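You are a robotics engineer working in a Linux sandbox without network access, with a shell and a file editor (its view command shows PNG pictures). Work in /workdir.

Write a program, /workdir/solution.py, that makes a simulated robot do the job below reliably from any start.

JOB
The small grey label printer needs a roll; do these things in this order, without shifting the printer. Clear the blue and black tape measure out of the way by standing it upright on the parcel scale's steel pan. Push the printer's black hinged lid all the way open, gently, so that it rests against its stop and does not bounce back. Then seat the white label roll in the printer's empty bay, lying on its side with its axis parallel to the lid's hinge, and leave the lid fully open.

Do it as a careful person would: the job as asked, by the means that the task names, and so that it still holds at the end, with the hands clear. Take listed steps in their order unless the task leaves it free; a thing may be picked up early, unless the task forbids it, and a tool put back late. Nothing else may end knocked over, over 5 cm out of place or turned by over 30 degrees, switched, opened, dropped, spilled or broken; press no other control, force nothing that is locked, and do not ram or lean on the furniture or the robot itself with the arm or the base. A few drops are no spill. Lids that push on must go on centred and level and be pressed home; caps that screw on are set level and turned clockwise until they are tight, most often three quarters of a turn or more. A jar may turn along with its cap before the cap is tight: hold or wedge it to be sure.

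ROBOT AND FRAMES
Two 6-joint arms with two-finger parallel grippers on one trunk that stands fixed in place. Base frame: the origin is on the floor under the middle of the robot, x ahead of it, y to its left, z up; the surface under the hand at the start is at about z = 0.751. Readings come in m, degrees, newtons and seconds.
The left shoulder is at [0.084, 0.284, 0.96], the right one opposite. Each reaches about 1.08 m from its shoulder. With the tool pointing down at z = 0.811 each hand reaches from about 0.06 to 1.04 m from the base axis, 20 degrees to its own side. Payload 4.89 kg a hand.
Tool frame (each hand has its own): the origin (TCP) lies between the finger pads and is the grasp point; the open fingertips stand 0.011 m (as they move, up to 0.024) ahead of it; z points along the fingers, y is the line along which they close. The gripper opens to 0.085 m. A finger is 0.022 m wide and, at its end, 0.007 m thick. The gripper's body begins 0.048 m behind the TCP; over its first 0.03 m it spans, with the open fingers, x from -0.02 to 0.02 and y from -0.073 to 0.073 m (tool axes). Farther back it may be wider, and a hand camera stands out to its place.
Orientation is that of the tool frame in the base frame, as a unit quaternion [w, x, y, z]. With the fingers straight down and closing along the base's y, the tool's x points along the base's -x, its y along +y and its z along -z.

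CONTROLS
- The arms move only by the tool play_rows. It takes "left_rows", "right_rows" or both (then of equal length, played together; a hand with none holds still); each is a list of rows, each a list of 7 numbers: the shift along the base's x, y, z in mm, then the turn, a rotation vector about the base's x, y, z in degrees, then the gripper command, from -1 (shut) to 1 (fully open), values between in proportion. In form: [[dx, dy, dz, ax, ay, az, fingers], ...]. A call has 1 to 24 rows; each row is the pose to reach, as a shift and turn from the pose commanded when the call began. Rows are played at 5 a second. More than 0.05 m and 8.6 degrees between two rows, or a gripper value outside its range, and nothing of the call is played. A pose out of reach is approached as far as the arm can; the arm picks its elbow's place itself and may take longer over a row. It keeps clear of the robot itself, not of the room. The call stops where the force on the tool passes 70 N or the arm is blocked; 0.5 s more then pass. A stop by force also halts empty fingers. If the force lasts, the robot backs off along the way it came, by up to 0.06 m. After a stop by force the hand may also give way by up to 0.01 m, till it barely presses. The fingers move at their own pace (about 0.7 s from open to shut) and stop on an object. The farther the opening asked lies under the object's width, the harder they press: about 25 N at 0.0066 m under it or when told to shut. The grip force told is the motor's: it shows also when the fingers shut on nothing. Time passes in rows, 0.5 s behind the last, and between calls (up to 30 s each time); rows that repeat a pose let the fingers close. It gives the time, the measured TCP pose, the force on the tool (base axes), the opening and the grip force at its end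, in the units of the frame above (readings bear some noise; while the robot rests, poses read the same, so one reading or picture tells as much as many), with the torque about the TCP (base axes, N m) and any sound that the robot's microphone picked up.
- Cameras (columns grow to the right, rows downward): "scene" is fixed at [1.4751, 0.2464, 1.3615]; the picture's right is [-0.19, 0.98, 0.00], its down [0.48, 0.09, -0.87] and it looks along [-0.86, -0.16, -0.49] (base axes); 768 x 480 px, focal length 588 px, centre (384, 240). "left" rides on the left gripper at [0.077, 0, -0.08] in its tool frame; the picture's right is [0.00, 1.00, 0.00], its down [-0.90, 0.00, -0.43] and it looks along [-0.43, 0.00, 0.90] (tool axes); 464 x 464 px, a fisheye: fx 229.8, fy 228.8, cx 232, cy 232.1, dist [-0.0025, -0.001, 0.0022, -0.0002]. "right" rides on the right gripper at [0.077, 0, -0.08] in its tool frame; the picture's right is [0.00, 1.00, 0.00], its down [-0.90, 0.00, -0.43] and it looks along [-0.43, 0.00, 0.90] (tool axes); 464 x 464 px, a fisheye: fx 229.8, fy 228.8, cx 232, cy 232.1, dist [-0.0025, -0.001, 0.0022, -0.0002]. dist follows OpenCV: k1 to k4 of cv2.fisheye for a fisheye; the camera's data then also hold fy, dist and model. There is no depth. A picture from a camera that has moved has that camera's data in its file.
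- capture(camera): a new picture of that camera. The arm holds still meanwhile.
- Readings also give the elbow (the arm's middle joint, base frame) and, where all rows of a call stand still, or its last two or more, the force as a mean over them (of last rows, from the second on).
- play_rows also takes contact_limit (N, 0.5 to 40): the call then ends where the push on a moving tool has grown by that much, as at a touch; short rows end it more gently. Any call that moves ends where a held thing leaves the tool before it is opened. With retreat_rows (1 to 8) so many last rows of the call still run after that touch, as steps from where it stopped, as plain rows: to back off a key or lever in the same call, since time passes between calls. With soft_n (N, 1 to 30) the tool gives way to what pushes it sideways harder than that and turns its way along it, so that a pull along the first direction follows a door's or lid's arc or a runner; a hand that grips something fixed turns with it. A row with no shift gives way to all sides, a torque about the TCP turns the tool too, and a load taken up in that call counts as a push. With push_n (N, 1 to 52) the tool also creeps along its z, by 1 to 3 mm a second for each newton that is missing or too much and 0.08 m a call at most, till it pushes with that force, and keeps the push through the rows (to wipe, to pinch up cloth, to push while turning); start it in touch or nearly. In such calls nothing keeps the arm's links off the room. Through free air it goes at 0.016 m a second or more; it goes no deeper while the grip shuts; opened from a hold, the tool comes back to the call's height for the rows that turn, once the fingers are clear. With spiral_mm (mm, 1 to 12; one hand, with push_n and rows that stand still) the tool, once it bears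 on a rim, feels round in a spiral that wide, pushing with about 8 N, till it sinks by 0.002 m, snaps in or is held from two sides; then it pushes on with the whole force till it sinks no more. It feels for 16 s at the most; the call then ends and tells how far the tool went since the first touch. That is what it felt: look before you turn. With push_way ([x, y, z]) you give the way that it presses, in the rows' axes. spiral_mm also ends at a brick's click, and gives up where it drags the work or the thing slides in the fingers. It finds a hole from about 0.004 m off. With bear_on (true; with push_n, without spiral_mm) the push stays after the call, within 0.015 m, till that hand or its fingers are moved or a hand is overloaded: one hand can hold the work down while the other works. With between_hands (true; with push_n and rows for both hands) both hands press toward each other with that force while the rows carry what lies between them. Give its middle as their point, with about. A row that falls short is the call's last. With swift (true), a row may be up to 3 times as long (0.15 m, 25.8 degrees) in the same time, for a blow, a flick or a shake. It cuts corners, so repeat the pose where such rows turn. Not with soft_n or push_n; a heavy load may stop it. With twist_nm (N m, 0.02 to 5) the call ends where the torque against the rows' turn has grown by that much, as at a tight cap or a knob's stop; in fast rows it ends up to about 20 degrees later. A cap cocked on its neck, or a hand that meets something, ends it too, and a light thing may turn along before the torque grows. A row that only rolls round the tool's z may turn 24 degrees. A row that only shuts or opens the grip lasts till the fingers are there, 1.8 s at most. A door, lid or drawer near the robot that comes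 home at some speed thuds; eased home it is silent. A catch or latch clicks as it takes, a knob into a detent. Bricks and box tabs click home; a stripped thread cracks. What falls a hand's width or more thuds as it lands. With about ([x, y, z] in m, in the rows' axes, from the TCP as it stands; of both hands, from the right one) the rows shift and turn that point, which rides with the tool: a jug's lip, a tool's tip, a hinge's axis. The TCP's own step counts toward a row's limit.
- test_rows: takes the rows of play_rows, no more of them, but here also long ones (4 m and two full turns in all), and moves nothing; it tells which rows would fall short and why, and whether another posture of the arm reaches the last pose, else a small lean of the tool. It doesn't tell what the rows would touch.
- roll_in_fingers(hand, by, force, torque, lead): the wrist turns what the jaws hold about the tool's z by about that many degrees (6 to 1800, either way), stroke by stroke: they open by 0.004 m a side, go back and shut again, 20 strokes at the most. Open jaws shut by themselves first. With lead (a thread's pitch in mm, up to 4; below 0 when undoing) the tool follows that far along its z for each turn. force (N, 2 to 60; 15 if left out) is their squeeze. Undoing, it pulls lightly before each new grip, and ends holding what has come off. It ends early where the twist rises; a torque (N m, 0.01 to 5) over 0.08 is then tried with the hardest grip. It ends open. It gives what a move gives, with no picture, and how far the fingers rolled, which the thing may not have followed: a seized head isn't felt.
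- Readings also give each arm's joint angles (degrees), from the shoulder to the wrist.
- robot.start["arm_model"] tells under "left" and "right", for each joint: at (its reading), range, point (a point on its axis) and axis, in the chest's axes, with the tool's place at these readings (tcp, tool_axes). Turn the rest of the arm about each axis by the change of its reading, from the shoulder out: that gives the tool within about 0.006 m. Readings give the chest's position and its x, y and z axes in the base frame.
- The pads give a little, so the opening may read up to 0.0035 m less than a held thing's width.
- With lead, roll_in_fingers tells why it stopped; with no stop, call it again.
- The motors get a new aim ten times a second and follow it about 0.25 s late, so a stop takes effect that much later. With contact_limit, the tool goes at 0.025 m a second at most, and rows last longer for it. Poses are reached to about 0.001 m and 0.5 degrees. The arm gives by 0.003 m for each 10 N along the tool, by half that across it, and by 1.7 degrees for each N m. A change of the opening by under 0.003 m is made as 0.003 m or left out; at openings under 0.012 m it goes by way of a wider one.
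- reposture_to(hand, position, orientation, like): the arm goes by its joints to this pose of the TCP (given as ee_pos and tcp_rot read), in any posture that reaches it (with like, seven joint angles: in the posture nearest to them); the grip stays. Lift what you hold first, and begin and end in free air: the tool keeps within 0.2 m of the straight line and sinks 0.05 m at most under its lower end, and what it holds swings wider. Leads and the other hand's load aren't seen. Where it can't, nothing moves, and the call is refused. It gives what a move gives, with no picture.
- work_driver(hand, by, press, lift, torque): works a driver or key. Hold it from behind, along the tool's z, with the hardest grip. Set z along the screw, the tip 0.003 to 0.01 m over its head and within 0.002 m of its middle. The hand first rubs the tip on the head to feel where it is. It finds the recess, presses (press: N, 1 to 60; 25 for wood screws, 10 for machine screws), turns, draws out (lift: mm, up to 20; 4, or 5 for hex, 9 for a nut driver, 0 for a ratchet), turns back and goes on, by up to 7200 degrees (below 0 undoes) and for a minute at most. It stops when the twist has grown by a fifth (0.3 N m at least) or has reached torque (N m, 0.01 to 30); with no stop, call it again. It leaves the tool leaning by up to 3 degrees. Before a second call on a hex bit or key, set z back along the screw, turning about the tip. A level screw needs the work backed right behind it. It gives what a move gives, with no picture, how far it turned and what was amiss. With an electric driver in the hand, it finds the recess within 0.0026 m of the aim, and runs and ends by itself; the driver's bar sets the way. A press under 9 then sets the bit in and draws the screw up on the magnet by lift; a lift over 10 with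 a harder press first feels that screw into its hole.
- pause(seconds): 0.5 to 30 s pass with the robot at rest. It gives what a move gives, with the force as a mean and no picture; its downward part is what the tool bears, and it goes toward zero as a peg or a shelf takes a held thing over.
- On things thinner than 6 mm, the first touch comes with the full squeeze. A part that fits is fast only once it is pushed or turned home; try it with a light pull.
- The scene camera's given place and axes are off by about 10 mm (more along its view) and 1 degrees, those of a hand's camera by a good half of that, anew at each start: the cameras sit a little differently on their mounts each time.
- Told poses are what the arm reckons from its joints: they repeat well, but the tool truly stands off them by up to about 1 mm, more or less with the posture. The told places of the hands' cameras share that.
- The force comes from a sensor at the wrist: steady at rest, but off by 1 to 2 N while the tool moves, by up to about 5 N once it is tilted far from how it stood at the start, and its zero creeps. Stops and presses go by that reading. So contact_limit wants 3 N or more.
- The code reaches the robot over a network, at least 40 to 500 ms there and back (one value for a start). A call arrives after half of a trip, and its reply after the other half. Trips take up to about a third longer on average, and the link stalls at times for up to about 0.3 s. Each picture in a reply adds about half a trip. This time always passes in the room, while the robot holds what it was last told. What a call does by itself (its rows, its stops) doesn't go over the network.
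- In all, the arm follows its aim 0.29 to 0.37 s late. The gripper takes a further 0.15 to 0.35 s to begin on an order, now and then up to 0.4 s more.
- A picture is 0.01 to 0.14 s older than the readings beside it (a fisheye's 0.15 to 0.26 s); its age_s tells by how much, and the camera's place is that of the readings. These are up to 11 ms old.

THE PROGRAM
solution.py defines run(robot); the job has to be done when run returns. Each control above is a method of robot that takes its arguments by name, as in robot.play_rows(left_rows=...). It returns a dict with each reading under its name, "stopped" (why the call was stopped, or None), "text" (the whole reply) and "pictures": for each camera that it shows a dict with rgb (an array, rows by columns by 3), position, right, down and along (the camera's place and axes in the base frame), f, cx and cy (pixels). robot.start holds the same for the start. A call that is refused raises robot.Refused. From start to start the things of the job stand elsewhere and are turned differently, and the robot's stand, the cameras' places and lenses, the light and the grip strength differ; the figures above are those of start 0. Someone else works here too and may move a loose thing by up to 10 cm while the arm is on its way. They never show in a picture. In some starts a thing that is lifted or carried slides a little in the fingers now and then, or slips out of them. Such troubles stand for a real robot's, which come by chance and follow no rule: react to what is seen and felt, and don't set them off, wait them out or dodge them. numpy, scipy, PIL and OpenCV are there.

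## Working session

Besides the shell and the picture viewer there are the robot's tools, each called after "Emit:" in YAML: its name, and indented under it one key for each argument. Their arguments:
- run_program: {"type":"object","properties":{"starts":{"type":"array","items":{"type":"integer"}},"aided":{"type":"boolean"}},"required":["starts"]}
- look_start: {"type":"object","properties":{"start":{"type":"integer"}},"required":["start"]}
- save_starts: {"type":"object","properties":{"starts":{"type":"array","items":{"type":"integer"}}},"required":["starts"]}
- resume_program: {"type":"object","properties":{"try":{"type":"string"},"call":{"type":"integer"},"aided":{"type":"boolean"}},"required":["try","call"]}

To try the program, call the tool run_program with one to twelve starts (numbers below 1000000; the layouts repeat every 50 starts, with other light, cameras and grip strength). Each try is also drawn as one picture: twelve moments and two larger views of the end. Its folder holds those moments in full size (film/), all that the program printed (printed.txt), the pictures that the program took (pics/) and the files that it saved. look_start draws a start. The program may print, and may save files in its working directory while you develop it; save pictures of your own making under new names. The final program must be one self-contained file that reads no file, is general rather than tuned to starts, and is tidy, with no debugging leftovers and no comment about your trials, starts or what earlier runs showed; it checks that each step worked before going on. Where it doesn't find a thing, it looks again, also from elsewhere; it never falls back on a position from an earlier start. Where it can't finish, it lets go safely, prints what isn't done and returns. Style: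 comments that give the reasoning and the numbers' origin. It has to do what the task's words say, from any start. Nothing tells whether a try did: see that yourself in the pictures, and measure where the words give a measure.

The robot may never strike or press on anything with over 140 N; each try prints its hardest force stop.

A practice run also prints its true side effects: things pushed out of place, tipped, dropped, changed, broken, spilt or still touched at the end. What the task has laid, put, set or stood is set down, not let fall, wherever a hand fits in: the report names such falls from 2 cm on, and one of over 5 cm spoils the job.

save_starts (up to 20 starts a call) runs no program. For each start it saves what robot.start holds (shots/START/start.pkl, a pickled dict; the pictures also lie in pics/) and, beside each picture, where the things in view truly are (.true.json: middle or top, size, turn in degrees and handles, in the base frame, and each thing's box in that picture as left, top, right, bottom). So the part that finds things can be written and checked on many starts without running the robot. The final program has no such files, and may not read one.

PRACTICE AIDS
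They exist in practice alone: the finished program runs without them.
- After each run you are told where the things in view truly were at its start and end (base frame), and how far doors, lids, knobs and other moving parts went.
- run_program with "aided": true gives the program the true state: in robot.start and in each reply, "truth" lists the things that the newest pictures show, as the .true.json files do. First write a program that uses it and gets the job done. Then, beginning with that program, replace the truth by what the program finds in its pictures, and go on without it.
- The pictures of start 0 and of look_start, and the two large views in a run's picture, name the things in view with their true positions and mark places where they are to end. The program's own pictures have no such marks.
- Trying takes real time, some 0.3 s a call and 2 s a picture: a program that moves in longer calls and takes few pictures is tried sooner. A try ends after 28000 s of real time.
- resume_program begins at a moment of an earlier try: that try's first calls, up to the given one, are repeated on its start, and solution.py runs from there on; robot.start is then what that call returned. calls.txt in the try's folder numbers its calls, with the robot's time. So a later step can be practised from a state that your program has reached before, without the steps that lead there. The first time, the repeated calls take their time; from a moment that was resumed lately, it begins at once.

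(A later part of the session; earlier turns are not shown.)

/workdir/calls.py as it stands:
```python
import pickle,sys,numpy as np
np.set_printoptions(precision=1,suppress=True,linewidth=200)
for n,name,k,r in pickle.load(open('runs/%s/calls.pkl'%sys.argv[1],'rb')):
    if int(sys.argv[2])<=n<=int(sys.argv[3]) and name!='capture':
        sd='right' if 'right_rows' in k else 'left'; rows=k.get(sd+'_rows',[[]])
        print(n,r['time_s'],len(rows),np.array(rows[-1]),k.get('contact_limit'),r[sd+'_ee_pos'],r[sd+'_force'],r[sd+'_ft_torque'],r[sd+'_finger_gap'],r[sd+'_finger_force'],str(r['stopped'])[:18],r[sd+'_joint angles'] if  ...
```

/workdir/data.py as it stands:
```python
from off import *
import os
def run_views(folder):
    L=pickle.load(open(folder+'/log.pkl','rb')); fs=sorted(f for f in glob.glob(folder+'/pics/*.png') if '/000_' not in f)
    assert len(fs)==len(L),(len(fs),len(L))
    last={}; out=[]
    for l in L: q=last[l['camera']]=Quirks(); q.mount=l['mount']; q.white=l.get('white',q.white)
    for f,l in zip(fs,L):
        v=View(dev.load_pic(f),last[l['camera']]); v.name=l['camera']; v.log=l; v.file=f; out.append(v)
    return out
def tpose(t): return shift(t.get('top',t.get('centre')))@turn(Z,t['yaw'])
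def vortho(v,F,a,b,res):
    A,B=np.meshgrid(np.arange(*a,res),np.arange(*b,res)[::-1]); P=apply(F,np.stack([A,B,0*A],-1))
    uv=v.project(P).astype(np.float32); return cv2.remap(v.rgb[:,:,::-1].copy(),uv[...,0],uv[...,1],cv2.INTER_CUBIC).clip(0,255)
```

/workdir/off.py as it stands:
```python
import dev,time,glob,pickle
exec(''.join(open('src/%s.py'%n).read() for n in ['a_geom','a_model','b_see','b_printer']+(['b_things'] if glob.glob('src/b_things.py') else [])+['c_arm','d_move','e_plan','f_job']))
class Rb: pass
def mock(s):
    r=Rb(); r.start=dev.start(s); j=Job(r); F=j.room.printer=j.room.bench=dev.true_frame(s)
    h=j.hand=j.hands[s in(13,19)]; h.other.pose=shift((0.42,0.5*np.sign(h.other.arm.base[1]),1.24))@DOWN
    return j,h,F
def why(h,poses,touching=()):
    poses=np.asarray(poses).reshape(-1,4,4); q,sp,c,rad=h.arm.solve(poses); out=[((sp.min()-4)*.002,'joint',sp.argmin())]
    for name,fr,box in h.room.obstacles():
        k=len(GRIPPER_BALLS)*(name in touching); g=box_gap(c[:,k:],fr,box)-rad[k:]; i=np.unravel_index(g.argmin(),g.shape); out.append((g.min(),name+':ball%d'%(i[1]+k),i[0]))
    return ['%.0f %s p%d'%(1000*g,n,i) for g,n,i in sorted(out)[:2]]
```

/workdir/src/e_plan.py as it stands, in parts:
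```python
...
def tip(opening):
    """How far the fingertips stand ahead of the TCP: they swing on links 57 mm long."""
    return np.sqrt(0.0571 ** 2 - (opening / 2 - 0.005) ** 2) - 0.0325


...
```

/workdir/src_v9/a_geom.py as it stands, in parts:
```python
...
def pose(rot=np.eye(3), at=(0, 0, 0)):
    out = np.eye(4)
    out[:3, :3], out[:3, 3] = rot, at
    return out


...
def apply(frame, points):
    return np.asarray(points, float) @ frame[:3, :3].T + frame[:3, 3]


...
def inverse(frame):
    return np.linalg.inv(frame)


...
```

Emit:
resume_program:
  try: "046_start44"
  call: 156
  aided: true

```text
start 44: the program ran to its end; ended at 1722 s after 534 calls; force stops 0; side effects: none; picture: runs/047_start44/film.png
truly, at the start (base frame, m): tape measure middle [0.915, 0.144, 0.898], turned -95.0 degrees; scale platter top [0.835, -0.243, 0.802], turned -98.0 degrees; printer lid middle [0.913, 0.145, 0.859], turned to -0.0 degrees (shut 0.0, open 100.0); label roll middle [0.392, -0.007, 0.781], turned -18.0 degrees; bench lamp switch middle [0.563, 0.414, 1.134], turned to 8.0 degrees (shut -8.0, open 8.0); cleaning rag middle [0.428, 0.31, 0.742], its own corners [[0.293, 0.368, 0.742], [0.294, 0.365, 0.743], [0.554, 0.377, 0.743], [0.554, 0.379, 0.742]], 52% lying open; print button middle [0.805, 0.2, 0.868], slid to -0.0 (shut 0.0, open 0.003); daylight lamp box middle [0.523, -0.363, 0.854], turned -95.0 degrees; printer switch middle [0.797, 0.11, 0.868], turned to -8.0 degrees (shut -8.0, open 8.0)
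truly, at the end (base frame, m): tape measure middle [0.784, -0.184, 0.835], turned 144.0 degrees; scale platter top [0.835, -0.243, 0.802], turned -98.0 degrees; printer lid middle [0.987, 0.139, 0.92], turned to 100.0 degrees (shut 0.0, open 100.0); label roll middle [0.909, 0.146, 0.826], turned -95.0 degrees; long carton flap middle [0.597, -0.69, 1.043], turned to 120.0 degrees (shut 0.0, open 120.0); daylight lamp box middle [0.509, -0.497, 0.854], turned -90.0 degrees; short carton flap middle [0.768, -0.44, 1.038], turned to 120.0 degrees (shut 0.0, open 120.0); daylight lamp box middle [0.5, -0.632, 0.854], turned -99.0 degrees; daylight lamp box middle [0.523, -0.363, 0.854], turned -95.0 degrees
truly, parts that move: printer lid turns from 0 (shut) to 100 (open) degrees: -0 at the start, -0 to 100 on the way, 100 at the end; bench lamp switch turns from -8 (shut) to 8 (open) degrees: 8 at the start, 8 to 8 on the way, 8 at the end; print button slides from 0 (shut) to 3 (open) mm: -0 at the start, -0 to -0 on the way, -0 at the end; printer switch turns from -8 (shut) to 8 (open) degrees: -8 at the start, -8 to -8 on the way, -8 at the end; long carton flap turns from 0 (shut) to 120 (open) degrees: 120 at the start, 120 to 120 on the way, 120 at the end; short carton flap turns from 0 (shut) to 120 (open) degrees: 120 at the start, 120 to 120 on the way, 120 at the end; long carton flap turns from 0 (shut) to 120 (open) degrees: 120 at the start, 120 to 120 on the way, 120 at the end; tare button slides from 0 (shut) to 3 (open) mm: -0 at the start, -0 to -0 on the way, -0 at the end
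Giving up: the fingers did not get round the roll. Not done: seat the roll.
```

```bash
cd /workdir && grep -v "survey\|check" runs/047_start44/notes.txt | cut -c1-180 | head -40
```

```text
#0 0s first err at rib [ 4.1  1.3 10. ] -0.59 lid 100.0
#22 0s TROUBLE the printer's outline does not fit its pictures lid 100.0 [0. 0. 0.] [0. 0. 0.] F [-0.1 -0.9 -0.3] gap 0.0846
#42 0s TROUBLE the printer's outline does not fit its pictures lid 100.0 [0. 0. 0.] [0. 0. 0.] F [-0.3 -1.3 -0.3] gap 0.0846
#60 0s TROUBLE the printer's outline does not fit its pictures lid 100.0 [0. 0. 0.] [0. 0. 0.] F [ 0.3 -0.7 -0.3] gap 0.0846
#78 0s TROUBLE the printer's outline does not fit its pictures lid 100.0 [0. 0. 0.] [0. 0. 0.] F [-0.  -1.1 -0.1] gap 0.0846
#98 0s TROUBLE the printer's outline does not fit its pictures lid 100.0 [0. 0. 0.] [0. 0. 0.] F [ 0.2 -0.9  0.1] gap 0.0846
#116 0s TROUBLE the printer's outline does not fit its pictures lid 100.0 [0. 0. 0.] [0. 0. 0.] F [ 0.3 -0.9  0.2] gap 0.0846
#134 0s TROUBLE the printer's outline does not fit its pictures lid 100.0 [0. 0. 0.] [0. 0. 0.] F [ 0.1 -1.   0.6] gap 0.0846
#156 0s pan scal at [-0.108 -0.392 -0.057] up [0. 0. 1.] merit [] err [-1.1 -2.5  0.3] -0.0 tilt None 0.698
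#158 0s glimpse NONE
#161 0s glimpse tape at [-0.161 -0.337 -0.022] up [ 1.  0. -0.] merit [1.53] err [ 0.2 -1.4  1.9] 1.4 tilt 1
#167 0s found tape at [-0.161 -0.338 -0.024] up [0. 0. 1.] merit [1.52 2.12 1.72] err [-0.1 -0.6  0.8] 1.3 tilt 1
#172 846s arc None lid 100.0 [0. 0. 0.] [0. 0. 0.] F [ 1.  -1.5  2.6] gap 0.0846
#183 860s stop lid 100.0 [0. 0. 0.] [0. 0. 0.] F [-2.9 -1.5  2.1] gap 0.085 100.0
#189 0s glimpse NONE
#192 0s glimpse roll at [-0.632  0.071 -0.078] up [0. 0. 1.] merit [0.94] err [ -71.6 -565.1  -44.7] -74.1 tilt 89
#197 0s found NONE
#199 0s found NONE
#202 0s found NONE
#204 0s glimpse NONE
#206 0s glimpse roll at [-0.626  0.052 -0.078] up [0. 0. 1.] merit [0.89] err [ -53.3 -558.9  -44.7] -85.6 tilt 89
#211 0s found NONE
#213 0s found NONE
#215 0s found NONE
#217 0s glimpse NONE
#220 0s glimpse roll at [-0.067  0.014  0.045] up [0. 0. 1.] merit [0.97] err [-12.3  -0.3  78.8] 0.5 tilt 89
#225 0s found roll at [-0.071  0.004 -0.018] up [-1. -1.  0.] merit [1.58 0.76 0.83] err [-2.3 -4.5 15. ] 3.1 tilt 89
#228 0s near roll at [-0.068  0.001 -0.031] up [-1. -1.  0.] merit [1.44] err [ 0.4 -1.   2.2] 0.3 tilt 89
#228 0s TROUBLE the roll has moved lid 100.0 [0. 0. 0.] [0. 0. 0.] F [ 0.6 -2.1  0.7] gap 0.0846
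#235 0s bay roll at [-0.068  0.    -0.03 ] up [-1.  0. -1.] merit [1.33 1.83 1.67] err [ 1.1 -1.5  3.1] 1.1 tilt 89 0
#239 0s near roll at [-0.068  0.001 -0.03 ] up [-1.  0. -1.] merit [1.93] err [ 0.2 -1.1  3.1] 0.0 tilt 89
#242 1026s grip lid 100.0 [0. 0. 0.] [0. 0. 0.] F [ 0.4 -2.4  2.4] gap 0.0846 21.669
#244 1028s TROUBLE the fingers did not get round the roll lid 100.0 [0. 0. 0.] [0. 0. 0.] F [ 0.2 -2.   0.5] gap 0.0846
#251 0s bay roll at [-0.068  0.001 -0.031] up [-1. -0. -1.] merit [1.74 0.86 1.76] err [ 0.9 -1.5  2.4] 0.3 tilt 89 0
#255 0s near roll at [-0.068  0.001 -0.031] up [-1. -0. -1.] merit [1.72] err [ 0.9 -1.1  2.4] -0.0 tilt 89
#258 1062s grip lid 100.0 [0. 0. 0.] [0. 0. 0.] F [ 0.6 -1.9  2.1] gap 0.0846 20.924
#260 1064s TROUBLE the fingers did not get round the roll lid 100.0 [0. 0. 0.] [0. 0. 0.] F [-0.  -1.7  0.4] gap 0.0846
#267 0s bay roll at [-0.068  0.001 -0.029] up [-1. -0. -1.] merit [1.24 1.82 1.69] err [ 0.7 -1.5  4.4] 1.9 tilt 89 0
#271 0s near roll at [-0.068  0.001 -0.032] up [-1. -0. -1.] merit [1.93] err [-0.1 -0.8  1.8] 0.4 tilt 89
#274 1101s grip lid 100.0 [0. 0. 0.] [0. 0. 0.] F [ 0.4 -1.7  1.7] gap 0.0846 21.6727
```

```bash
cd /workdir && grep "survey" runs/047_start44/notes.txt | cut -c1-100 | sed -n '1,9p;50,62p'; python3 calls.py 047_start44 240 243;  cat > t93.py <<'E'
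from data import *
import sys
np.set_printoptions(precision=4,suppress=True,linewidth=200)
f='runs/'+sys.argv[1]
C={c[0]:c for c in pickle.load(open(f+'/calls.pkl','rb'))}; L={l['n']:l for l in pickle.load(open(f+'/log.pkl','rb'))}
for n in map(int,sys.argv[2:]):
    l=L[max(k for k in L if k<n)]; side=l['camera']; r=C[n][3]; P=pose(Rotation.from_quat(np.roll(r[side+'_tcp_rot'],-1)).as_matrix(),r[side+'_ee_pos'])
    F=l['printer']; R=l['things']['roll'][0]; H=inverse(R)@P
    q=apply(H,tip(0.08)*Z); past=q[1:]@H[1:3,2]/np.hypot(*H[1:3,2])**2
    print(n,'along %.4f past %.4f'%(q[0]-past*H[0,2],past),'roll',(inverse(F)@R)[:3,3],(inverse(F)@R)[:3,0],'true',apply(inverse(F),l['truth']['label roll']['centre']),'tool',(inverse(F)@P)[:3].T.ravel(),'F',np.array(r[side+'_force'])@P[:3,:3],'T',np.array(r[side+'_ft_torque'])@P[:3,:3])
E
python3 t93.py 047_start44 240 241 242 258 274
```

```text
#3 0s survey err at rib [ 1.8  1.5 -8.3] -0.55 lid 100.0 60
#11 0s survey err at rib [ 2.4  2.2 -7.2] -0.27 lid 100.0 102
#16 0s survey err at rib [ 0.1 -0.9  0.4] 0.01 lid 100.0 161
#22 0s survey err at rib [ 0.4 -0.8  0.1] -0.18 lid 100.0 220
#24 0s survey err at rib [-1.2  0.6 -7.9] -0.41 lid 100.0 60
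#37 0s survey err at rib [ 0.7 -0.3 -7.8] -0.37 lid 100.0 119
#39 0s survey err at rib [ 0.2 -1.   0.7] -0.41 lid 100.0 176
#42 0s survey err at rib [ 0.2 -1.   1.4] -0.41 lid 100.0 236
#48 0s survey err at rib [ 1.1  0.5 -9. ] -0.36 lid 100.0 60
240 1021.0 1 [ 0.2  0.8  1.1 -0.3 -0.4  0.2  1. ] None [0.9004, 0.1513, 0.9152] [-0.4, -2.1, 0.7] [0.25, -0.05, 0.04] 0.0846 0.1 None 
241 1024.0 15 [  9.4  24.1 -65.1   0.    0.    0.    1. ] 4.0 [0.9064, 0.1647, 0.8778] [-0.1, -1.6, 1.4] [0.19, 0.02, 0.04] 0.085 0.2 stopped in row 11  
242 1025.5 24 [  2.9   7.7 -21.9   0.1  -0.1   0.    1. ] 4.5 [0.9056, 0.1648, 0.8777] [0.2, -2.4, 2.4] [0.21, 0.06, 0.06] 0.0846 0.9 stopped in row 5 ( 
243 1027.0 4 [0. 0. 0. 0. 0. 0. 1.] None [0.9053, 0.1648, 0.8782] [0.1, -1.6, 2.7] [0.21, 0.06, 0.03] 0.085 0.5 None 
240 along -0.0375 past -0.0546 roll [-0.0684  0.0004 -0.0302] [ 0.0179 -0.7782 -0.6278] true [-0.0669  0.0014 -0.0333] tool [ 0.0179  0.9346  0.3551  0.9945 -0.0533  0.09    0.103   0.3516 -0.9305 -0.076   0.0059  0.0559] F [-1.7438 -0.0295 -1.4207] T [-0.0065  0.2572 -0.0206]
241 along -0.0373 past -0.0145 roll [-0.0684  0.0004 -0.0302] [ 0.0179 -0.7782 -0.6278] true [-0.0669  0.0014 -0.0333] tool [ 0.0157  0.9348  0.3549  0.9949 -0.05    0.0877  0.0997  0.3517 -0.9308 -0.0712  0.0198  0.0185] F [-1.0003  0.2489 -1.8621] T [ 0.0519  0.1881 -0.0054]
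242 along -0.0373 past -0.0145 roll [-0.0684  0.0004 -0.0302] [ 0.0179 -0.7782 -0.6278] true [-0.0669  0.0014 -0.0333] tool [ 0.0177  0.9347  0.3551  0.9951 -0.051   0.0847  0.0973  0.3518 -0.931  -0.072   0.0198  0.0184] F [-1.3573  0.7401 -3.0282] T [ 0.0986  0.2037 -0.0083]
258 along -0.0363 past -0.0161 roll [-0.0684  0.0005 -0.0309] [ 0.0071 -0.7864 -0.6176] true [-0.0669  0.0014 -0.0333] tool [-0.0299 -0.9372 -0.3476 -0.9943  0.0636 -0.0858  0.1025  0.343  -0.9337 -0.0715  0.0192  0.0184] F [ 0.992  -0.8665 -2.5387] T [-0.0963 -0.1919 -0.0001]
274 along -0.0355 past -0.0117 roll [-0.0685  0.0007 -0.0289] [ 0.0282 -0.7724 -0.6345] true [-0.0669  0.0014 -0.0333] tool [-0.0152  0.9308  0.3652  0.9988 -0.0032  0.0499  0.0476  0.3655 -0.9296 -0.0705  0.0193  0.0163] F [-0.9433  0.4438 -2.1756] T [ 0.0441  0.2084 -0.0038]
```

```bash
cd /workdir && ls && cat mk.sh && wc -l src/*.py && diff -r src src_v9 | head -80
```

```text
b1.py
brief.py
build.sh
calls.py
data.py
dev.py
e_tmp.py
ed.py
final_v1.py
final_v2.py
lidc.pkl
lidrows.pkl
m.png
mk.sh
mkdrop.py
mkreplay.py
mkresume.py
mont.py
o0.txt
o1.txt
off.py
pics
rel.py
runs
shots
solution.py
src
src_v1
src_v2
src_v3
src_v4
src_v5
src_v6
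src_v7
src_v8
src_v9
start0
summ.py
summ2.py
t1.py
t10.py
t11.py
t12.py
t13.py
t14.py
t2.py
t20.py
t21.py
t22.py
t23.py
t24.py
t25.py
t26.py
t27.py
t28.py
t29.py
t3.py
t30.py
t31.py
t32.py
t33.py
t34.py
t4.py
t40.py
t41.py
t42.py
t43.py
t44.py
t45.py
t46.py
t47.py
t48.py
t49.py
t5.py
t50.py
t51.py
t52.py
t53.py
t54.py
t55.py
t56.py
t57.py
t58.py
t59.py
t6.py
t60.py
t61.py
t62.py
t63.py
t64.py
t65.py
t66.py
t67.py
t68.py
t68r.py
t69.py
t7.py
t70.py
t71.py
t72.py
t73.py
t74.py
t75.py
t8.py
t80.py
t81.py
t82.py
t83.py
t84.py
t85.py
t86.py
t87.py
t88.py
t89.py
t9.py
t90.py
t91.py
t92.py
t93.py
tapeset.py
v
#!/bin/bash
# ./mk.sh -> dev build; ./mk.sh final -> final build
P="src/a_head.py src/a_geom.py src/a_model.py src/b_see.py src/b_printer.py src/b_things.py src/c_arm.py src/d_move.py src/e_plan.py src/f_job.py"
if [ "$1" = final ]; then cat $P | grep -v 'self\.note(' > solution.py; else cat $P src/z_dev.py $1 > solution.py; fi
python3 -m pyflakes solution.py 2>/dev/null || python3 -c "import ast;ast.parse(open('solution.py').read())"
    75 src/a_geom.py
     7 src/a_head.py
    64 src/a_model.py
   115 src/b_printer.py
   125 src/b_see.py
   205 src/b_things.py
    99 src/c_arm.py
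   181 src/d_move.py
   177 src/e_plan.py
   417 src/f_job.py
   151 src/old_b_see.py
    14 src/x1.py
    28 src/x10.py
    10 src/x11.py
    19 src/x2.py
    25 src/x3.py
    22 src/x4.py
    18 src/x5.py
    41 src/x6.py
    11 src/x7.py
    12 src/x8.py
    33 src/x9.py
    42 src/x_common.py
    29 src/y1.py
    50 src/z_dev.py
  1970 total
diff -r src/c_arm.py src_v9/c_arm.py
5,6c5,7
< GRIPPER_BALLS = ([(x, y, z, 0.0065) for x in (-0.005, 0.005) for y in (-0.046, 0.046) for z in (0.005, -0.004, -0.013, -0.022)]
<                  + [(0, y, z, 0.024) for y in (-0.052, 0.052) for z in (-0.045, -0.075)] + [(0, 0, -0.07, 0.03)])
---
> GRIPPER_BALLS = ([(x, y, 0.005, 0.0065) for x in (-0.005, 0.005) for y in (-0.046, 0.046)]
>                  + [(0, y, z, r) for y in (-0.052, 0.052) for z, r in ((-0.014, 0.012), (-0.045, 0.024), (-0.075, 0.024))]
>                  + [(0, 0, -0.07, 0.03)])
diff -r src/e_plan.py src_v9/e_plan.py
105,106c105
<     """As deep into the bay as the gripper fits, which needs a square hold. On a long way the roll
<     stays level only if held by its middle; one that lies askew in the bay is levelled just over it.
---
>     """As deep into the bay as the gripper fits, which needs a square hold on the roll's middle.
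112,113c111
<     there = box_gap(hand.room.things[Roll.name][0][:3, 3], printer, PRINTER) < 0
<     for way, more in itertools.product((90, -90), (0, 4, 8)) if slant(hold) < 0.05 and (there or abs(hold[0, 3]) < 0.01) else ():
---
>     for way, more in itertools.product((90, -90), (0, 4, 8)) if slant(hold) < 0.05 and abs(hold[0, 3]) < 0.01 else ():
116c114
<         yield 0.003 * more, [above if there else before, seat, above], printer @ ROLL_SEATED
---
>         yield 0.003 * more, [before, seat, above], printer @ ROLL_SEATED
```

```bash
cd /workdir && cat src/e_plan.py src/f_job.py
```

```text
# ---------------------------------------------------------------- ways to take hold
# Each generator yields (dislike, poses, note). The dislike is counted against the room, in metres,
# that the poses leave round the arm; the note tells the caller what was chosen.

DOWN = turn(Y, 180)  # fingers down, closing along y
HAND_EYE = (0.077, 0, -0.08)
FINGERTIP_HALF = 0.011
PALM = grid(np.linspace(-0.03, 0.03, 13), [0], -0.057)  # between the fingers, as the hand camera shows it
FULCRUM = RIB_U - 0.0175  # safely on the white top, with the finger still beside the rib
ROCKS = 14, 20  # degrees of rocking over it: these lift the rib by 4 and 6 mm, and the catch lets go at 3
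# The bay is too narrow for the gripper's links, so the roll is let go half-way in and slides the rest
# of the way into its cradle. With the fingertips 15 mm past its middle, it may slide a little unharmed.
ROLL_PAST, ROLL_RELEASE = 0.015, (-0.062, 0, -0.0023)


def tip(opening):
    """How far the fingertips stand ahead of the TCP: they swing on links 57 mm long."""
    return np.sqrt(0.0571 ** 2 - (opening / 2 - 0.005) ** 2) - 0.0325


def slant(tool):
    """0 with the fingers straight down, 1 with them level."""
    return 1 + tool[2, 2]


def viewpoints(target, distance, earlier):
    """Poses from which the hand camera sees the target clear of the fingers: the more upright,
    and the less like the earlier poses, the better."""
    def traits(look):
        return np.r_[0.3 * look[:3, 0], 0.6 * look[:3, 2], 1.2 * unit(apply(look, HAND_EYE) - target)]

    known = [traits(look) for look in earlier]
    leans = [np.eye(4)] + [turn(apply(turn(Z, way), X), lean) for lean in (12, 24, 36) for way in range(0, 360, 30)]
    for lean, yaw in itertools.product(leans, range(0, 360, 30)):
        look = shift(target) @ lean @ turn(Z, yaw) @ DOWN @ shift((0.25 * distance - 0.06, 0, -distance))
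        new = np.linalg.norm(traits(look) - known, axis=1).min() if known else 0
        yield 0.05 * slant(look) - 0.04 * min(new, 1.2), [look], None


def tape_grasps(tape):
    """By its two flat faces, the hand leaning freely in their plane; where that fails, across its rim.

    A tilt out of that plane, which only long reaches need, tips it over its foot's edge into
    line with the pads. The note is the hold: the tool's pose in its frame, and the width.
    """
    for flip, lean in itertools.product((0, 180), range(-180, 180, 5)):
        hold = turn(Y, lean) @ shift(0.008 * Z) @ turn(Z, flip) @ DOWN
        for tilt in range(-18, 19, 3) if tape[2, 2] > 0.99 and abs(lean) <= 40 else [0]:
            grasp = tape @ about((0, -0.014 * np.sign(tilt), 0.008 - TAPE_FOOT), turn(X, tilt)) @ hold
            eased = about(grasp[:3, 3], turn(tape[:3, 0], 5 * np.sign(tilt))) @ grasp
            yield 0.001 * abs(tilt) + 0.02 * slant(grasp), [eased @ shift(-0.055 * Z), grasp, raised(0.025, eased)], (hold, TAPE_THICK)
    spans = shift((-0.001, 0, -0.005)), turn(Y, 90)  # from end to end; from foot to top
    for span, flip, lean, back in itertools.product(spans, (90, 270), range(-180, 180, 8), (0.009, 0.016)):
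        hold = span @ turn(X, lean) @ shift(back * Z) @ turn(Z, flip) @ DOWN
        for tilt in range(-16, 17, 8) if slant(tape @ hold) < 0.5 else ():
            grasp = tape @ hold @ about((back + 0.004) * Z, turn(X, tilt))
            yield 0.09 + 2 * back + 0.002 * abs(tilt), [grasp @ shift(-0.055 * Z), grasp, raised(0.025, grasp)], (hold, TAPE_ACROSS)


def pan_spots(pan, hold, rests):
    """The tape measure's frames well inside the pan, facing any way, and the poses that set it down so."""
    for rest, yaw in itertools.product(rests, range(0, 360, 20)):
        middle = pan @ turn(Z, yaw) @ shift(Tape.height(rest) * Z) @ rest
        for x, y in itertools.product(np.linspace(-0.09, 0.09, 5), np.linspace(-0.05, 0.05, 3)):
            tape = shift(pan[:3, :2] @ (x, y)) @ middle
            down = tape @ hold
            if slant(down) < 0.85:
                yield tape, [raised(0.03, down), down, down @ shift(-0.07 * Z)]


def tape_placings(hand, hold):
    """Upright, the nearer the pan's middle the better."""
    for tape, poses in pan_spots(hand.room.pan, hold, Tape.rests[:1]):
        yield 0.1 * np.hypot(*(tape - hand.room.pan)[:2, 3]) + 0.02 * slant(poses[1]), poses, tape


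def tape_stopovers(hand, hold):
    """On a side, so that the next hold can stand it up: near the arm, and with its top toward
    the free room between the shoulder and the printer."""
    free = (hand.arm.base + hand.room.printer[:3, 3]) / 2
    for tape, poses in pan_spots(hand.room.pan, hold, Tape.rests[1:]):
        far = np.hypot(*(tape[:3, 3] - hand.arm.base)[:2])
        off = np.arccos(unit(tape[:2, 2]) @ unit((free - tape[:3, 3])[:2]))
        yield far + 0.15 * off + 0.02 * slant(poses[1]), poses, tape


def roll_grasps(roll):
    """Across the roll, the fingertips past its axis. Where its middle is out of reach it is taken toward
    one end, though not the lower one. A level roll would spring out of a hold with the very tips."""
    frames = [roll @ turn(Z, end) @ turn(X, spin) for end in (0, 180) for spin in range(0, 360, 5)]
    grips = [(along, ROLL_PAST) for along in (0, 0.018, 0.036)] + [(0.036, 0.006)] * int(abs(roll[2, 0]) > 0.25)
    for (along, past), flip, lean in itertools.product(grips, (0, 180), range(-84, 85, 6)):
        hold = shift(along * X) @ turn(Y, lean) @ DOWN @ shift((past - tip(2 * ROLL_RADIUS)) * Z) @ turn(Z, flip)
        if box_gap(PALM, inverse(hold), Roll.box).min() < 0:
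            continue
        dislike = 0.0006 * abs(lean) + 2 * along + 5 * (ROLL_PAST - past)
        for grasp in [frame @ hold for frame in frames if frame[2, 0] > -0.1]:
            if slant(grasp) < 0.6:
                yield dislike + 0.06 * slant(grasp), [grasp @ shift(-0.07 * Z), grasp, raised(0.03, grasp)], (hold, 2 * ROLL_RADIUS)


def roll_placings(hand, hold):
    """As deep into the bay as the gripper fits, which needs a square hold. On a long way the roll
    stays level only if held by its middle; one that lies askew in the bay is levelled just over it.

    The hand leans to the front, away from the open lid, and lines the roll up before it is over the bay.
    Where the elbow needs more room, it leans farther, turning about the bay's front edge.
    """
    printer = hand.room.printer
    there = box_gap(hand.room.things[Roll.name][0][:3, 3], printer, PRINTER) < 0
    for way, more in itertools.product((90, -90), (0, 4, 8)) if slant(hold) < 0.05 and (there or abs(hold[0, 3]) < 0.01) else ():
        seat = printer @ about((TOP_REAR, 0, TOP_Z), turn(Y, -more)) @ shift(ROLL_RELEASE) @ turn(Y, -13) @ turn(Z, way) @ hold
        before, above = (shift(back * printer[:3, 0]) @ raised(0.09, seat) for back in (-0.11, -0.012))
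        yield 0.003 * more, [above if there else before, seat, above], printer @ ROLL_SEATED


def roll_stopovers(hand, hold):
    """On its side on the free mat before the printer and the scale, or behind the printer: at the
    nearest place where a fairly upright hand can take it again."""
    room = hand.room
    for u, v in (-0.55, -0.3), (-0.55, -0.2), (-0.55, -0.1), (-0.38, 0.02), (0.18, 0.03):
        spot = apply(room.bench, (u, v, ROLL_RADIUS - HINGE_UP))
        way, reaching = apart(shift(spot), room.things[Roll.name][0]), turn(unit(np.cross(spot - hand.arm.base, Z)), 12)
        for yaw in range(0, 360, 15):
            roll = shift(spot) @ turn(Z, yaw)
            down, again = roll @ hold, about(spot, reaching) @ roll @ DOWN
            yield 0.2 * way + 0.06 * slant(down), [raised(0.035, down), down, down @ shift(-0.08 * Z), again], roll


def rocked(printer, pinch, angle):
    return printer @ about((FULCRUM, 0, TOP_Z + 0.009), turn(Y, -angle)) @ inverse(printer) @ pinch


def rib_levers(printer):
    """The rib pinched by its ends, one fingertip's front corner resting on the white top before the lid.

    Rocking over that corner prises the lid up against the printer's own body. A plain pull would
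    lift the printer where the catch holds more than the printer's 14 N.
    """
    stances = (8, 4, 0), (8, 8, 0), (8, 12, 0), (8, 15, 0), (8, 18, 0.5), (10, 21, 1), (12, 24, 1), (14, 27, 1)
    for side, (yaw, tilt, lean) in itertools.product((1, -1), stances):
        attitude = turn(X, side * lean) @ turn(Z, side * yaw) @ turn(Y, -tilt) @ DOWN
        corner = apply(attitude, (FINGERTIP_HALF, side * 0.032, tip(RIB_LENGTH) + 0.001))
        u = FULCRUM - corner[0]
        for flip in (0, 180):
            pinch = printer @ shift((u, side * (u - RIB_U) * np.tan(np.radians(yaw)), TOP_Z - corner[2])) @ attitude @ turn(Z, flip)
            far = rocked(printer, pinch, ROCKS[-1])
            yield 0.0008 * abs(tilt - 12) + 0.004 * (yaw - 8), [raised(0.025, pinch), pinch, far, raised(0.025, far)], None


def lid_hook(printer, side, flip, low, high, angle, inward):
    """The open gripper astride the lid's side, a corner of the lower fingertip under the lid and so
    far in from its edge. As the lid rises the hand leans over, swings round to the front, and rolls
    to lay the finger flat against the lid and to keep the upper finger off it.

    low and high are its yaw and lean with the lid half open and upright.
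    """
    yaw = np.interp(angle, (45, 90), (low[0], high[0]))
    lean = np.interp(angle, (5, 15, 45, 90), (48, low[1], low[1], high[1]))
    roll = np.interp(angle, (10, 40, 90), (35, 0, -20))
    attitude = turn(Z, -side * yaw) @ turn(X, side * lean) @ turn(Z, side * roll) @ DOWN
    corner = np.array([FINGERTIP_HALF, -side * JAW / 2, tip(JAW)])
    at = apply(turn(Y, angle), (-0.110, side * (inward - LID_HALF), -TOP_Z))
    return printer @ shift(at) @ attitude @ shift(-corner) @ turn(Z, flip)


def lid_sweeps(printer):
    """From either side. The more squarely from the side, the deeper the corner gets into the gap;
    the flatter the finger, the less it wedges the printer aside."""
    highs = (60, 45), (75, 50), (82, 58), (85, 66)
    for side, flip, yaw, lean, high in itertools.product((1, -1), (0, 180), range(45, 71, 5), (48, 54, 60), highs):
        hook = functools.partial(lid_hook, printer, side, flip, (yaw, lean), high)
        poses = [raised(0.035, hook(0, -0.012)), hook(0, 0), hook(15, 0.003), hook(50, 0.012), hook(LID_STOP + 3, 0.012),
                 hook(LID_STOP - 5, 0.012) @ shift(-0.05 * Z)]
        yield 0.0005 * (yaw - lean) + 0.0002 * abs(high[0] - 75), poses, hook


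# ---------------------------------------------------------------- the job

TRIES = 20  # at one step; a thing that is moved or slips out costs one
TOUR = (-0.18, -0.33), (-0.5, -0.3), (-0.45, 0), (-0.15, 0.08), (0.1, 0), (-0.6, -0.55)  # looks (u, v) that cover the bench


class Job:
    def __init__(self, robot):
        self.robot, self.room = robot, Room()
        self.hands = left, right = [Hand(robot, side, self.room) for side in ("left", "right")]
        left.other, right.other = right, left
        self.hand = left
        self.quirks = {name: Quirks() for name in ("scene", "left", "right")}
        self.tape, self.roll = Tape(), Roll()
        self.last_seen = {}  # by a loose thing's name: where it was last seen, put or lost
        self.lid_touched = self.stop_felt = False

    # ------------------------------------------------------------ looking

    def view(self, camera=None):
        camera = camera or self.hand.side
        return View(self.robot.capture(camera=camera)["pictures"][camera], self.quirks[camera])

    def look(self, target, distance, earlier, least=0.025):
        """A view of the target, unlike those from the earlier poses; its own pose is added to them."""
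        hand = self.hand
        hand.travel((place for farther in (0, 0.06, 0.12)
                     for _, (place,), _ in hand.ranked(viewpoints(target, distance + farther, earlier), least=least)[:16:4]), OPEN)
        earlier.append(hand.aim)
        return self.view()

    def find_printer(self):
        """A first guess of its frame, from the start's pictures or else from looks round high over the bench."""
        views = {name: View(picture, self.quirks[name]) for name, picture in self.robot.start["pictures"].items()}
        lookouts = [(hand, shift((x, y * side, 1.25)) @ turn(Z, heading) @ turn(Y, -25) @ turn(Z, 90 * side) @ DOWN)
                    for heading in (20, -20) for hand, side, x, y in ((self.hands[1], -1, 0.45, 0.12), (self.hands[0], 1, 0.35, 0.15))]
        while True:
            # The hand cameras are nearer and better placed than the scene camera, so they go first.
            guesses = [(name != "scene", merit, frame) for name, view in views.items() for frame, merit in [spot_printer(view)] if merit]
            if guesses:
                self.room.printer = self.room.bench = max(guesses, key=lambda guess: guess[:2])[2]
                return
            if not lookouts:
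                raise Failed("the printer is not to be seen")
            hand, place = lookouts.pop(0)
            hand.travel([place])
            views = {name: self.view(name) for name in (hand.side, "scene")}

    def choose_hand(self):
        """The arm nearer to the printer does the job; the other draws back."""
        rib = apply(self.room.printer, (RIB_U, 0, 0))
        self.hand = min(self.hands, key=lambda hand: np.linalg.norm(hand.arm.base - rib))
        self.draw_back(self.hand.other)

    def draw_back(self, hand):
        """High up and out to its own side. Where there is no way, the hand may as well stay."""
        side = np.sign(hand.arm.base[1])
        rests = [(0.05 * (0.5 - y), [shift((x, side * y, 1.24)) @ DOWN], None) for x in (0.3, 0.42) for y in (0.2, 0.3, 0.4, 0.5)]
        with contextlib.suppress(Failed):
            hand.travel([rest for _, (rest,), _ in hand.ranked(rests, least=0.04)], OPEN)

    def survey(self):
        """Views from several sides fix the printer, and how the camera sits, to under a millimetre."""
        room = self.room
        room.things[Tape.name] = room.printer, (*LID[:4], 0, 0.08)  # until it is seen: anywhere on the lid
        views, places = [], []
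        for aside, distance in ((0, 0.2), (0, 0.15), (-0.07, 0.13), (0.07, 0.13), (0, 0.13), (-0.05, 0.15), (0.05, 0.15), (0, 0.17)):
            view = self.look(apply(room.printer, (-0.16, aside, 0)), distance, places, least=0.03 if views else 0.05)
            view.quirks.mount[:] = 0  # each fit begins anew, so that a poor one does not mislead the next
            guess, merit = spot_printer(view)
            if not merit:  # glare can hide the keys
                continue
            views.append(view)
            room.printer, fitting = fit_printer(views, guess, slice(0, 10))
            room.bench = room.printer
            self.note("survey", fitting)
            if fitting > 260:  # of 60 marks a view
                white = np.median([top_colour(view, room.printer) for view in views], 0)
                views[0].quirks.white = white / white.mean()
< truncated lines 259-297 >
...n TOUR])
        for target in (last, last, *tour) * 2:
            with contextlib.suppress(Failed):  # a place that the arm cannot look at is passed over
                views = [self.look(target, 0.22, overviews)]
                glimpse, places = thing.spot(views, room.floor, target, 0.35), overviews[-1:]
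                self.note("glimpse", frame=glimpse, name=thing.name, views=views, thing=thing)
                while glimpse is not None and len(views) < 5:
                    views.append(self.look(glimpse[:3, 3], 0.14, places))
                    frame = thing.spot(views[-3:], room.floor, glimpse[:3, 3], 0.15) if len(views) > 2 else None
                    if len(views) > 2: self.note("found", frame=frame, name=thing.name, views=views[-3:], thing=thing)
                    if frame is not None:
                        self.remember(thing, frame)
                        return frame, views[-3:]
        raise Stuck("the %s is not to be seen" % thing.name)

    def remember(self, thing, frame):
        self.room.things[thing.name] = frame, thing.box
        self.last_seen[thing.name] = frame[:3, 3]

    # ------------------------------------------------------------ taking and setting down

    def plan(self, thing, grasps, placings, slack):
        """The best way to take the thing that can end in one of the placings, or None."""
        hand, plans, holds = self.hand, [], set()
        for cost, taking, (hold, width) in hand.ranked(grasps, [thing.name], slack=slack):
            if hold.tobytes() not in holds and all(cost < total for total, _ in plans):
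                holds.add(hold.tobytes())
                onward = hand.ranked(placings(hand, hold), (thing.name, "printer", "lid"), start=taking[1])
                plans += [(cost + more, (taking, width, placing, end)) for more, placing, end in onward[:1]]
        return min(plans, key=lambda plan: plan[0])[1] if plans else None

    def move(self, thing, frame, views, grasps, placings, put, stopovers):
        """One try at bringing the thing to its place. If no hold that it offers will do for that,
        it is laid down in a way that offers a better one. The caller looks what came of it."""
        hand, grasps = self.hand, list(grasps)
        # In a tight spot the hand, which feels its way in, gives up its margin and the 5 mm by which the balls overstate it.
        for slack, (onward, put) in itertools.product((0, 0.007), ((placings, put), (stopovers, self.set_down))):
            plan = self.plan(thing, grasps, onward, slack)
            if plan:
                break
        else:
            raise Failed("the arm has no room or reach to take the %s" % thing.name)
        taking, width, placing, end = plan
        try:
            self.take(thing, frame, views, taking, width)
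            hand.carry(placing[0])
            put(*placing[1:3])
            self.remember(thing, end)
        finally:
            if hand.load:
                self.put_back(thing, taking)

    def take(self, thing, frame, views, taking, width):
        """Picks the thing up, if a last look from just above still shows it there."""
        hand, room = self.hand, self.room
        hand.travel(taking[:1], OPEN)
        view = self.view()
        resting = abs(frame[2, 3] - thing.height(frame) - room.floor(frame[:3, 3])) < 1e-6
        better = thing.refine([*views, view, view], frame, FINE, room.floor if resting else None)
        self.note("near", frame=better, name=thing.name, views=[view], thing=thing)
        if thing.merit(view, better) < 0.8 or apart(better, frame) > 0.008:
            raise Failed("the %s has moved" % thing.name)
        near, grasp, lifted = better @ inverse(frame) @ taking
        if hand.room_left([near, grasp, lifted], slack=0.01).min() < 0:  # a small turn swings the arm far
            near, grasp, lifted = shift((better - frame)[:3, 3]) @ taking
        hand.go(near)
        if not hand.touch(grasp, 0.005, 4) or apart(hand.pose, grasp) < 0.003:
            hand.set_grip(SHUT)
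            hand.load = (inverse(grasp) @ better)[:3, 3], thing.radius, width
        self.note("grip", np.degrees(np.arccos(-grasp[2, 2])))
        if not hand.holds():
            hand.set_grip(OPEN)
            hand.go(near)
            raise Failed("the fingers did not get round the %s" % thing.name)
        del room.things[thing.name]
        hand.go(lifted, 0.01)

    def set_down(self, down, away):
        """Lets go only once the thing is felt to stand."""
        hand = self.hand
        if not hand.touch(raised(-0.015, down), 0.002):
            raise Failed("nothing is felt under the load")
        self.note("down", (hand.pose - down)[2, 3])
        hand.set_grip(OPEN)
        hand.go(raised(max((hand.pose - down)[2, 3], 0), away))

    def put_back(self, thing, taking):
        """After a carry that failed: what is still held goes back where it was taken from."""
        hand = self.hand
        near, grasp, lifted = taking
        with contextlib.suppress(Failed):
            if hand.holds():
                hand.carry(lifted)
                self.set_down(grasp, near)
        self.let_go()
        under = hand.pose[:3, 3] * (1, 1, 0) + (self.room.floor(hand.pose[:3, 3]) + 0.04) * Z
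        self.remember(thing, shift(under))

    def let_go(self):
        """Lowers what is still held onto whatever is under it, opens the fingers and draws them back."""
        hand = self.hand
        if hand.load:
            with contextlib.suppress(Failed):
                if hand.holds():
                    hand.touch(raised(-0.3, hand.aim), 0.004)
            hand.set_grip(OPEN)
            hand.touch(hand.aim @ shift(-0.05 * Z), 0.005, 6)

    # ------------------------------------------------------------ the tape measure

    def clear_tape(self):
        room = self.room
        self.find_pan()
        tape, views = self.locate(self.tape, apply(room.printer, (-0.06, 0, 0.04)))
        # Within 18 degrees of upright it can only be standing on its foot; 45 mm is more than half its length.
        if tape[2, 2] > 0.95 and box_gap(tape[:3, 3], room.pan, (*PAN[:4], -1, 0.1)) < -0.045:
            return True
        self.move(self.tape, tape, views, tape_grasps(tape), tape_placings, self.set_down, tape_stopovers)
        return False

    # ------------------------------------------------------------ the lid

    def unlatch(self):
        """Prises the lid out of its catch, which then holds it ajar."""
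        hand, room = self.hand, self.room
        _, (above, pinch, *_), _ = first(hand.ranked(rib_levers(room.printer), ("printer", "lid"), least=0), "take the lid by its rib")
        hand.travel([above], jaws(0.07))
        hand.touch(raised(0.004, pinch), 0.005, 4)
        if not hand.touch(raised(-0.01, pinch), 0.001, 8 if self.lid_touched else 3):  # a lid left ajar is pressed shut first
            hand.go(above)
            raise Failed("the printer's top is not felt")
        error = (hand.pose - pinch)[2, 3] - (tip(RIB_LENGTH) - tip(hand.gap)) * pinch[2, 2]
        self.note("touch", error, np.degrees(np.arccos(-pinch[2, 2])))
        pinch = raised(error, pinch)
        if not self.lid_touched:  # touch gives the height better than pictures do
            rise = error - hand.gap * abs(pinch[2, 1])  # where the hand leans, the other finger touched first
            room.printer, room.bench = raised(rise, room.printer), raised(rise, room.bench)
        self.lid_touched = True
        for angle in ROCKS:
            far = raised(0.001, rocked(room.printer, pinch, angle))
            hand.go(pinch)
            hand.set_grip(SHUT)
            hand.play(line(pinch, far, step_turn=4.1) + [far] * 2 + [raised(0.003, far)] * 3)
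            self.note("rocked")
            pull = hand.force[2]
            hand.set_grip(jaws(0.074))
            self.note("let go", hand.force[2] - pull)
            if hand.force[2] - pull < 4:  # a free lid follows that last lift with about 2 N; a caught one loads it with the printer's front
                break
        hand.go(raised(0.024, far))

    def find_gap(self, hook):
        """Feels at three heights for the gap under the lid that is ajar. Leaves the fingertip's
        corner where it gets in deepest, and tells how deep that is."""
        hand = self.hand

        def probe(angle):
            hand.go(hook(angle, -0.002))
            hand.touch(hook(angle, 0.005), 0.0005)
            self.note("probe", angle, (hand.pose - hook(angle, 0))[:3, 3] @ (hook(angle, 1) - hook(angle, 0))[:3, 3])
            return (hand.pose - hook(angle, 0))[:3, 3] @ (hook(angle, 1) - hook(angle, 0))[:3, 3]

        depths = {angle: probe(angle) for angle in (LID_AJAR + 0.45, LID_AJAR - 0.45, LID_AJAR)}
        best, depth = max(depths, key=depths.get), depths[LID_AJAR]
        for _ in range(3):
            if depth < depths[best] - 0.0003:
                depth = probe(best)
        return depth

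    def sweep_lid(self, start):
        """Gets a fingertip under the lid's edge at that angle, swings the lid up, and eases it against its stop."""
        hand, printer = self.hand, self.room.printer
        self.stop_felt = False
        _, _, hook = first(hand.ranked(lid_sweeps(printer), ("printer", "lid")), "lift the lid")
        hand.travel([raised(0.035, hook(start, -0.012))], OPEN)
        hand.go(hook(start, -0.012))
        way = []
        if start == LID_AJAR:
            # The corner lifts the lid till that stays up by itself, and drops back to get a deeper hold in free air.
            depth = self.find_gap(hook)
            self.note("entry", depth, hook.args[1:3], np.ravel(hook.args[3:]))
            way = [hook(a, depth + np.interp(a, (5, 15, 45), (0, 0.001, 0.003))) for a in np.arange(start, LID_STAYS, 2)]
            way += [hook(LID_STAYS - back, depth + 0.002) for back in (2, 4, 6)]
            start = LID_STAYS - 8
        way += [hook(a, 0.012) for a in np.r_[start:LID_STOP - 5:2, LID_STOP - 5]]
        stopped = hand.play(way, contact_limit=6)
        self.note("arc %s" % stopped)
        if not stopped:
            free = hand.feel()
            for angle in np.arange(LID_STOP - 4.5, LID_STOP + 4, 0.5):
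                hand.play([hook(angle, 0.012)] * 3)
                if (free - hand.force) @ printer[:3, 0] > 2:  # the printer would slide at 8 N
                    self.stop_felt = True
                    break
            self.note("stop", angle)
            hand.go(hook(LID_STOP - 5, 0.012), 0.002)
        hand.go(hand.aim @ shift(-0.05 * Z))

    def open_lid(self):
        """A picture may be off by 8 degrees, so that the lid lies at its stop has to be felt as well."""
        places = []
        angle = self.check_printer(places)[1]
        if self.stop_felt and angle > LID_STOP - 10:
            return True
        while 15 < angle < 50 and len(places) < 4:  # it does not stay there by itself, but from straight above a shut lid can look so
            angle = self.check_printer(places)[1]
        shut = angle <= (15 if self.lid_touched else 50)
        if shut:
            self.room.swing_lid(0)
            self.unlatch()
        self.sweep_lid(LID_AJAR if shut else min(angle, LID_STOP) - 15)
        self.room.swing_lid(LID_STOP)
        return False

    # ------------------------------------------------------------ the roll

    def lower_into_bay(self, seat, above):
        """The side guides leave under 10 mm at each end; if the roll lands on one or on the rim, it is tried a little aside."""
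        hand = self.hand
        hand.carry(above)
        for aside in ((0, 0), (0, 0.005), (0, -0.005), (-0.004, 0), (0.004, 0), (0, 0.012), (0, -0.012)):
            place = shift(self.room.printer[:3, :2] @ aside) @ seat
            hand.go(raised(0.06, place), 0.01)
            hand.touch(place, 0.004, 3.5)
            self.note("seat", (hand.pose - seat)[2, 3])
            if (hand.pose - place)[2, 3] < 0.003:
                hand.set_grip(jaws(hand.gap + 0.004))  # the bay has no room for more
                hand.go(raised(0.045, place), 0.01)
                hand.go(above, grip=OPEN)
                return
        hand.go(raised(0.06, place), 0.01)
        hand.go(above)
        raise Failed("the roll does not go down into the bay")

    def look_into_bay(self):
        """From three sides: whether the roll is seated; its frame, if it is in the bay at all; and the views."""
        places = []
        views = [self.check_printer(places)[0] for _ in range(3)]
        seated, roll = self.roll.in_bay(views, self.room.printer)
        self.note("bay", int(seated), frame=roll, name="roll", views=views, thing=self.roll)
        return seated, roll, views

    def seat_roll(self):
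        room, roll = self.room, None
        if Roll.name in self.last_seen:  # after a try
            if box_gap(self.last_seen[Roll.name], room.printer, PRINTER) < 0.1:
                seated, roll, views = self.look_into_bay()
                if seated:
                    self.remember(self.roll, roll)
                    return True
            self.see_through(self.open_lid)  # what went wrong may have moved the lid or the printer
        if roll is None:
            roll, views = self.locate(self.roll, apply(room.bench, (-0.5, -0.2, -0.03)))
        self.remember(self.roll, roll)
        self.move(self.roll, roll, views, roll_grasps(roll), roll_placings, self.lower_into_bay, roll_stopovers)
        return False

    # ------------------------------------------------------------ all of it

    def get_bearings(self):
        if self.room.printer is None:
            self.find_printer()
            self.note("first")
            self.choose_hand()
        self.survey()
        return True

    def see_through(self, step):
        """A step looks whether it is done and tells so; if it is not, it makes one try."""
        trouble = "it does not stay as it is put"
        for _ in range(TRIES):
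            try:
                if step():
                    return
            except (Failed, self.robot.Refused) as mishap:
                trouble = str(mishap)
                self.note("TROUBLE %s" % trouble)
        raise Stuck(trouble)

    def run(self):
        steps = [("stand the tape measure on the pan", self.clear_tape), ("open the lid", self.open_lid), ("seat the roll", self.seat_roll)]
        undone = {name for name, _ in steps}
        try:
            self.see_through(self.get_bearings)
            for name, step in steps + steps[1::-1]:  # at the end, the earlier steps must still hold
                undone.add(name)
                self.see_through(step)
                undone.remove(name)
        except Stuck as trouble:
            print("Giving up: %s. Not done: %s." % (trouble, "; ".join(name for name, _ in steps if name in undone)))
        with contextlib.suppress(self.robot.Refused):
            self.let_go()
            self.draw_back(self.hand)
        self.note("end")


def run(robot):
    Job(robot).run()
```

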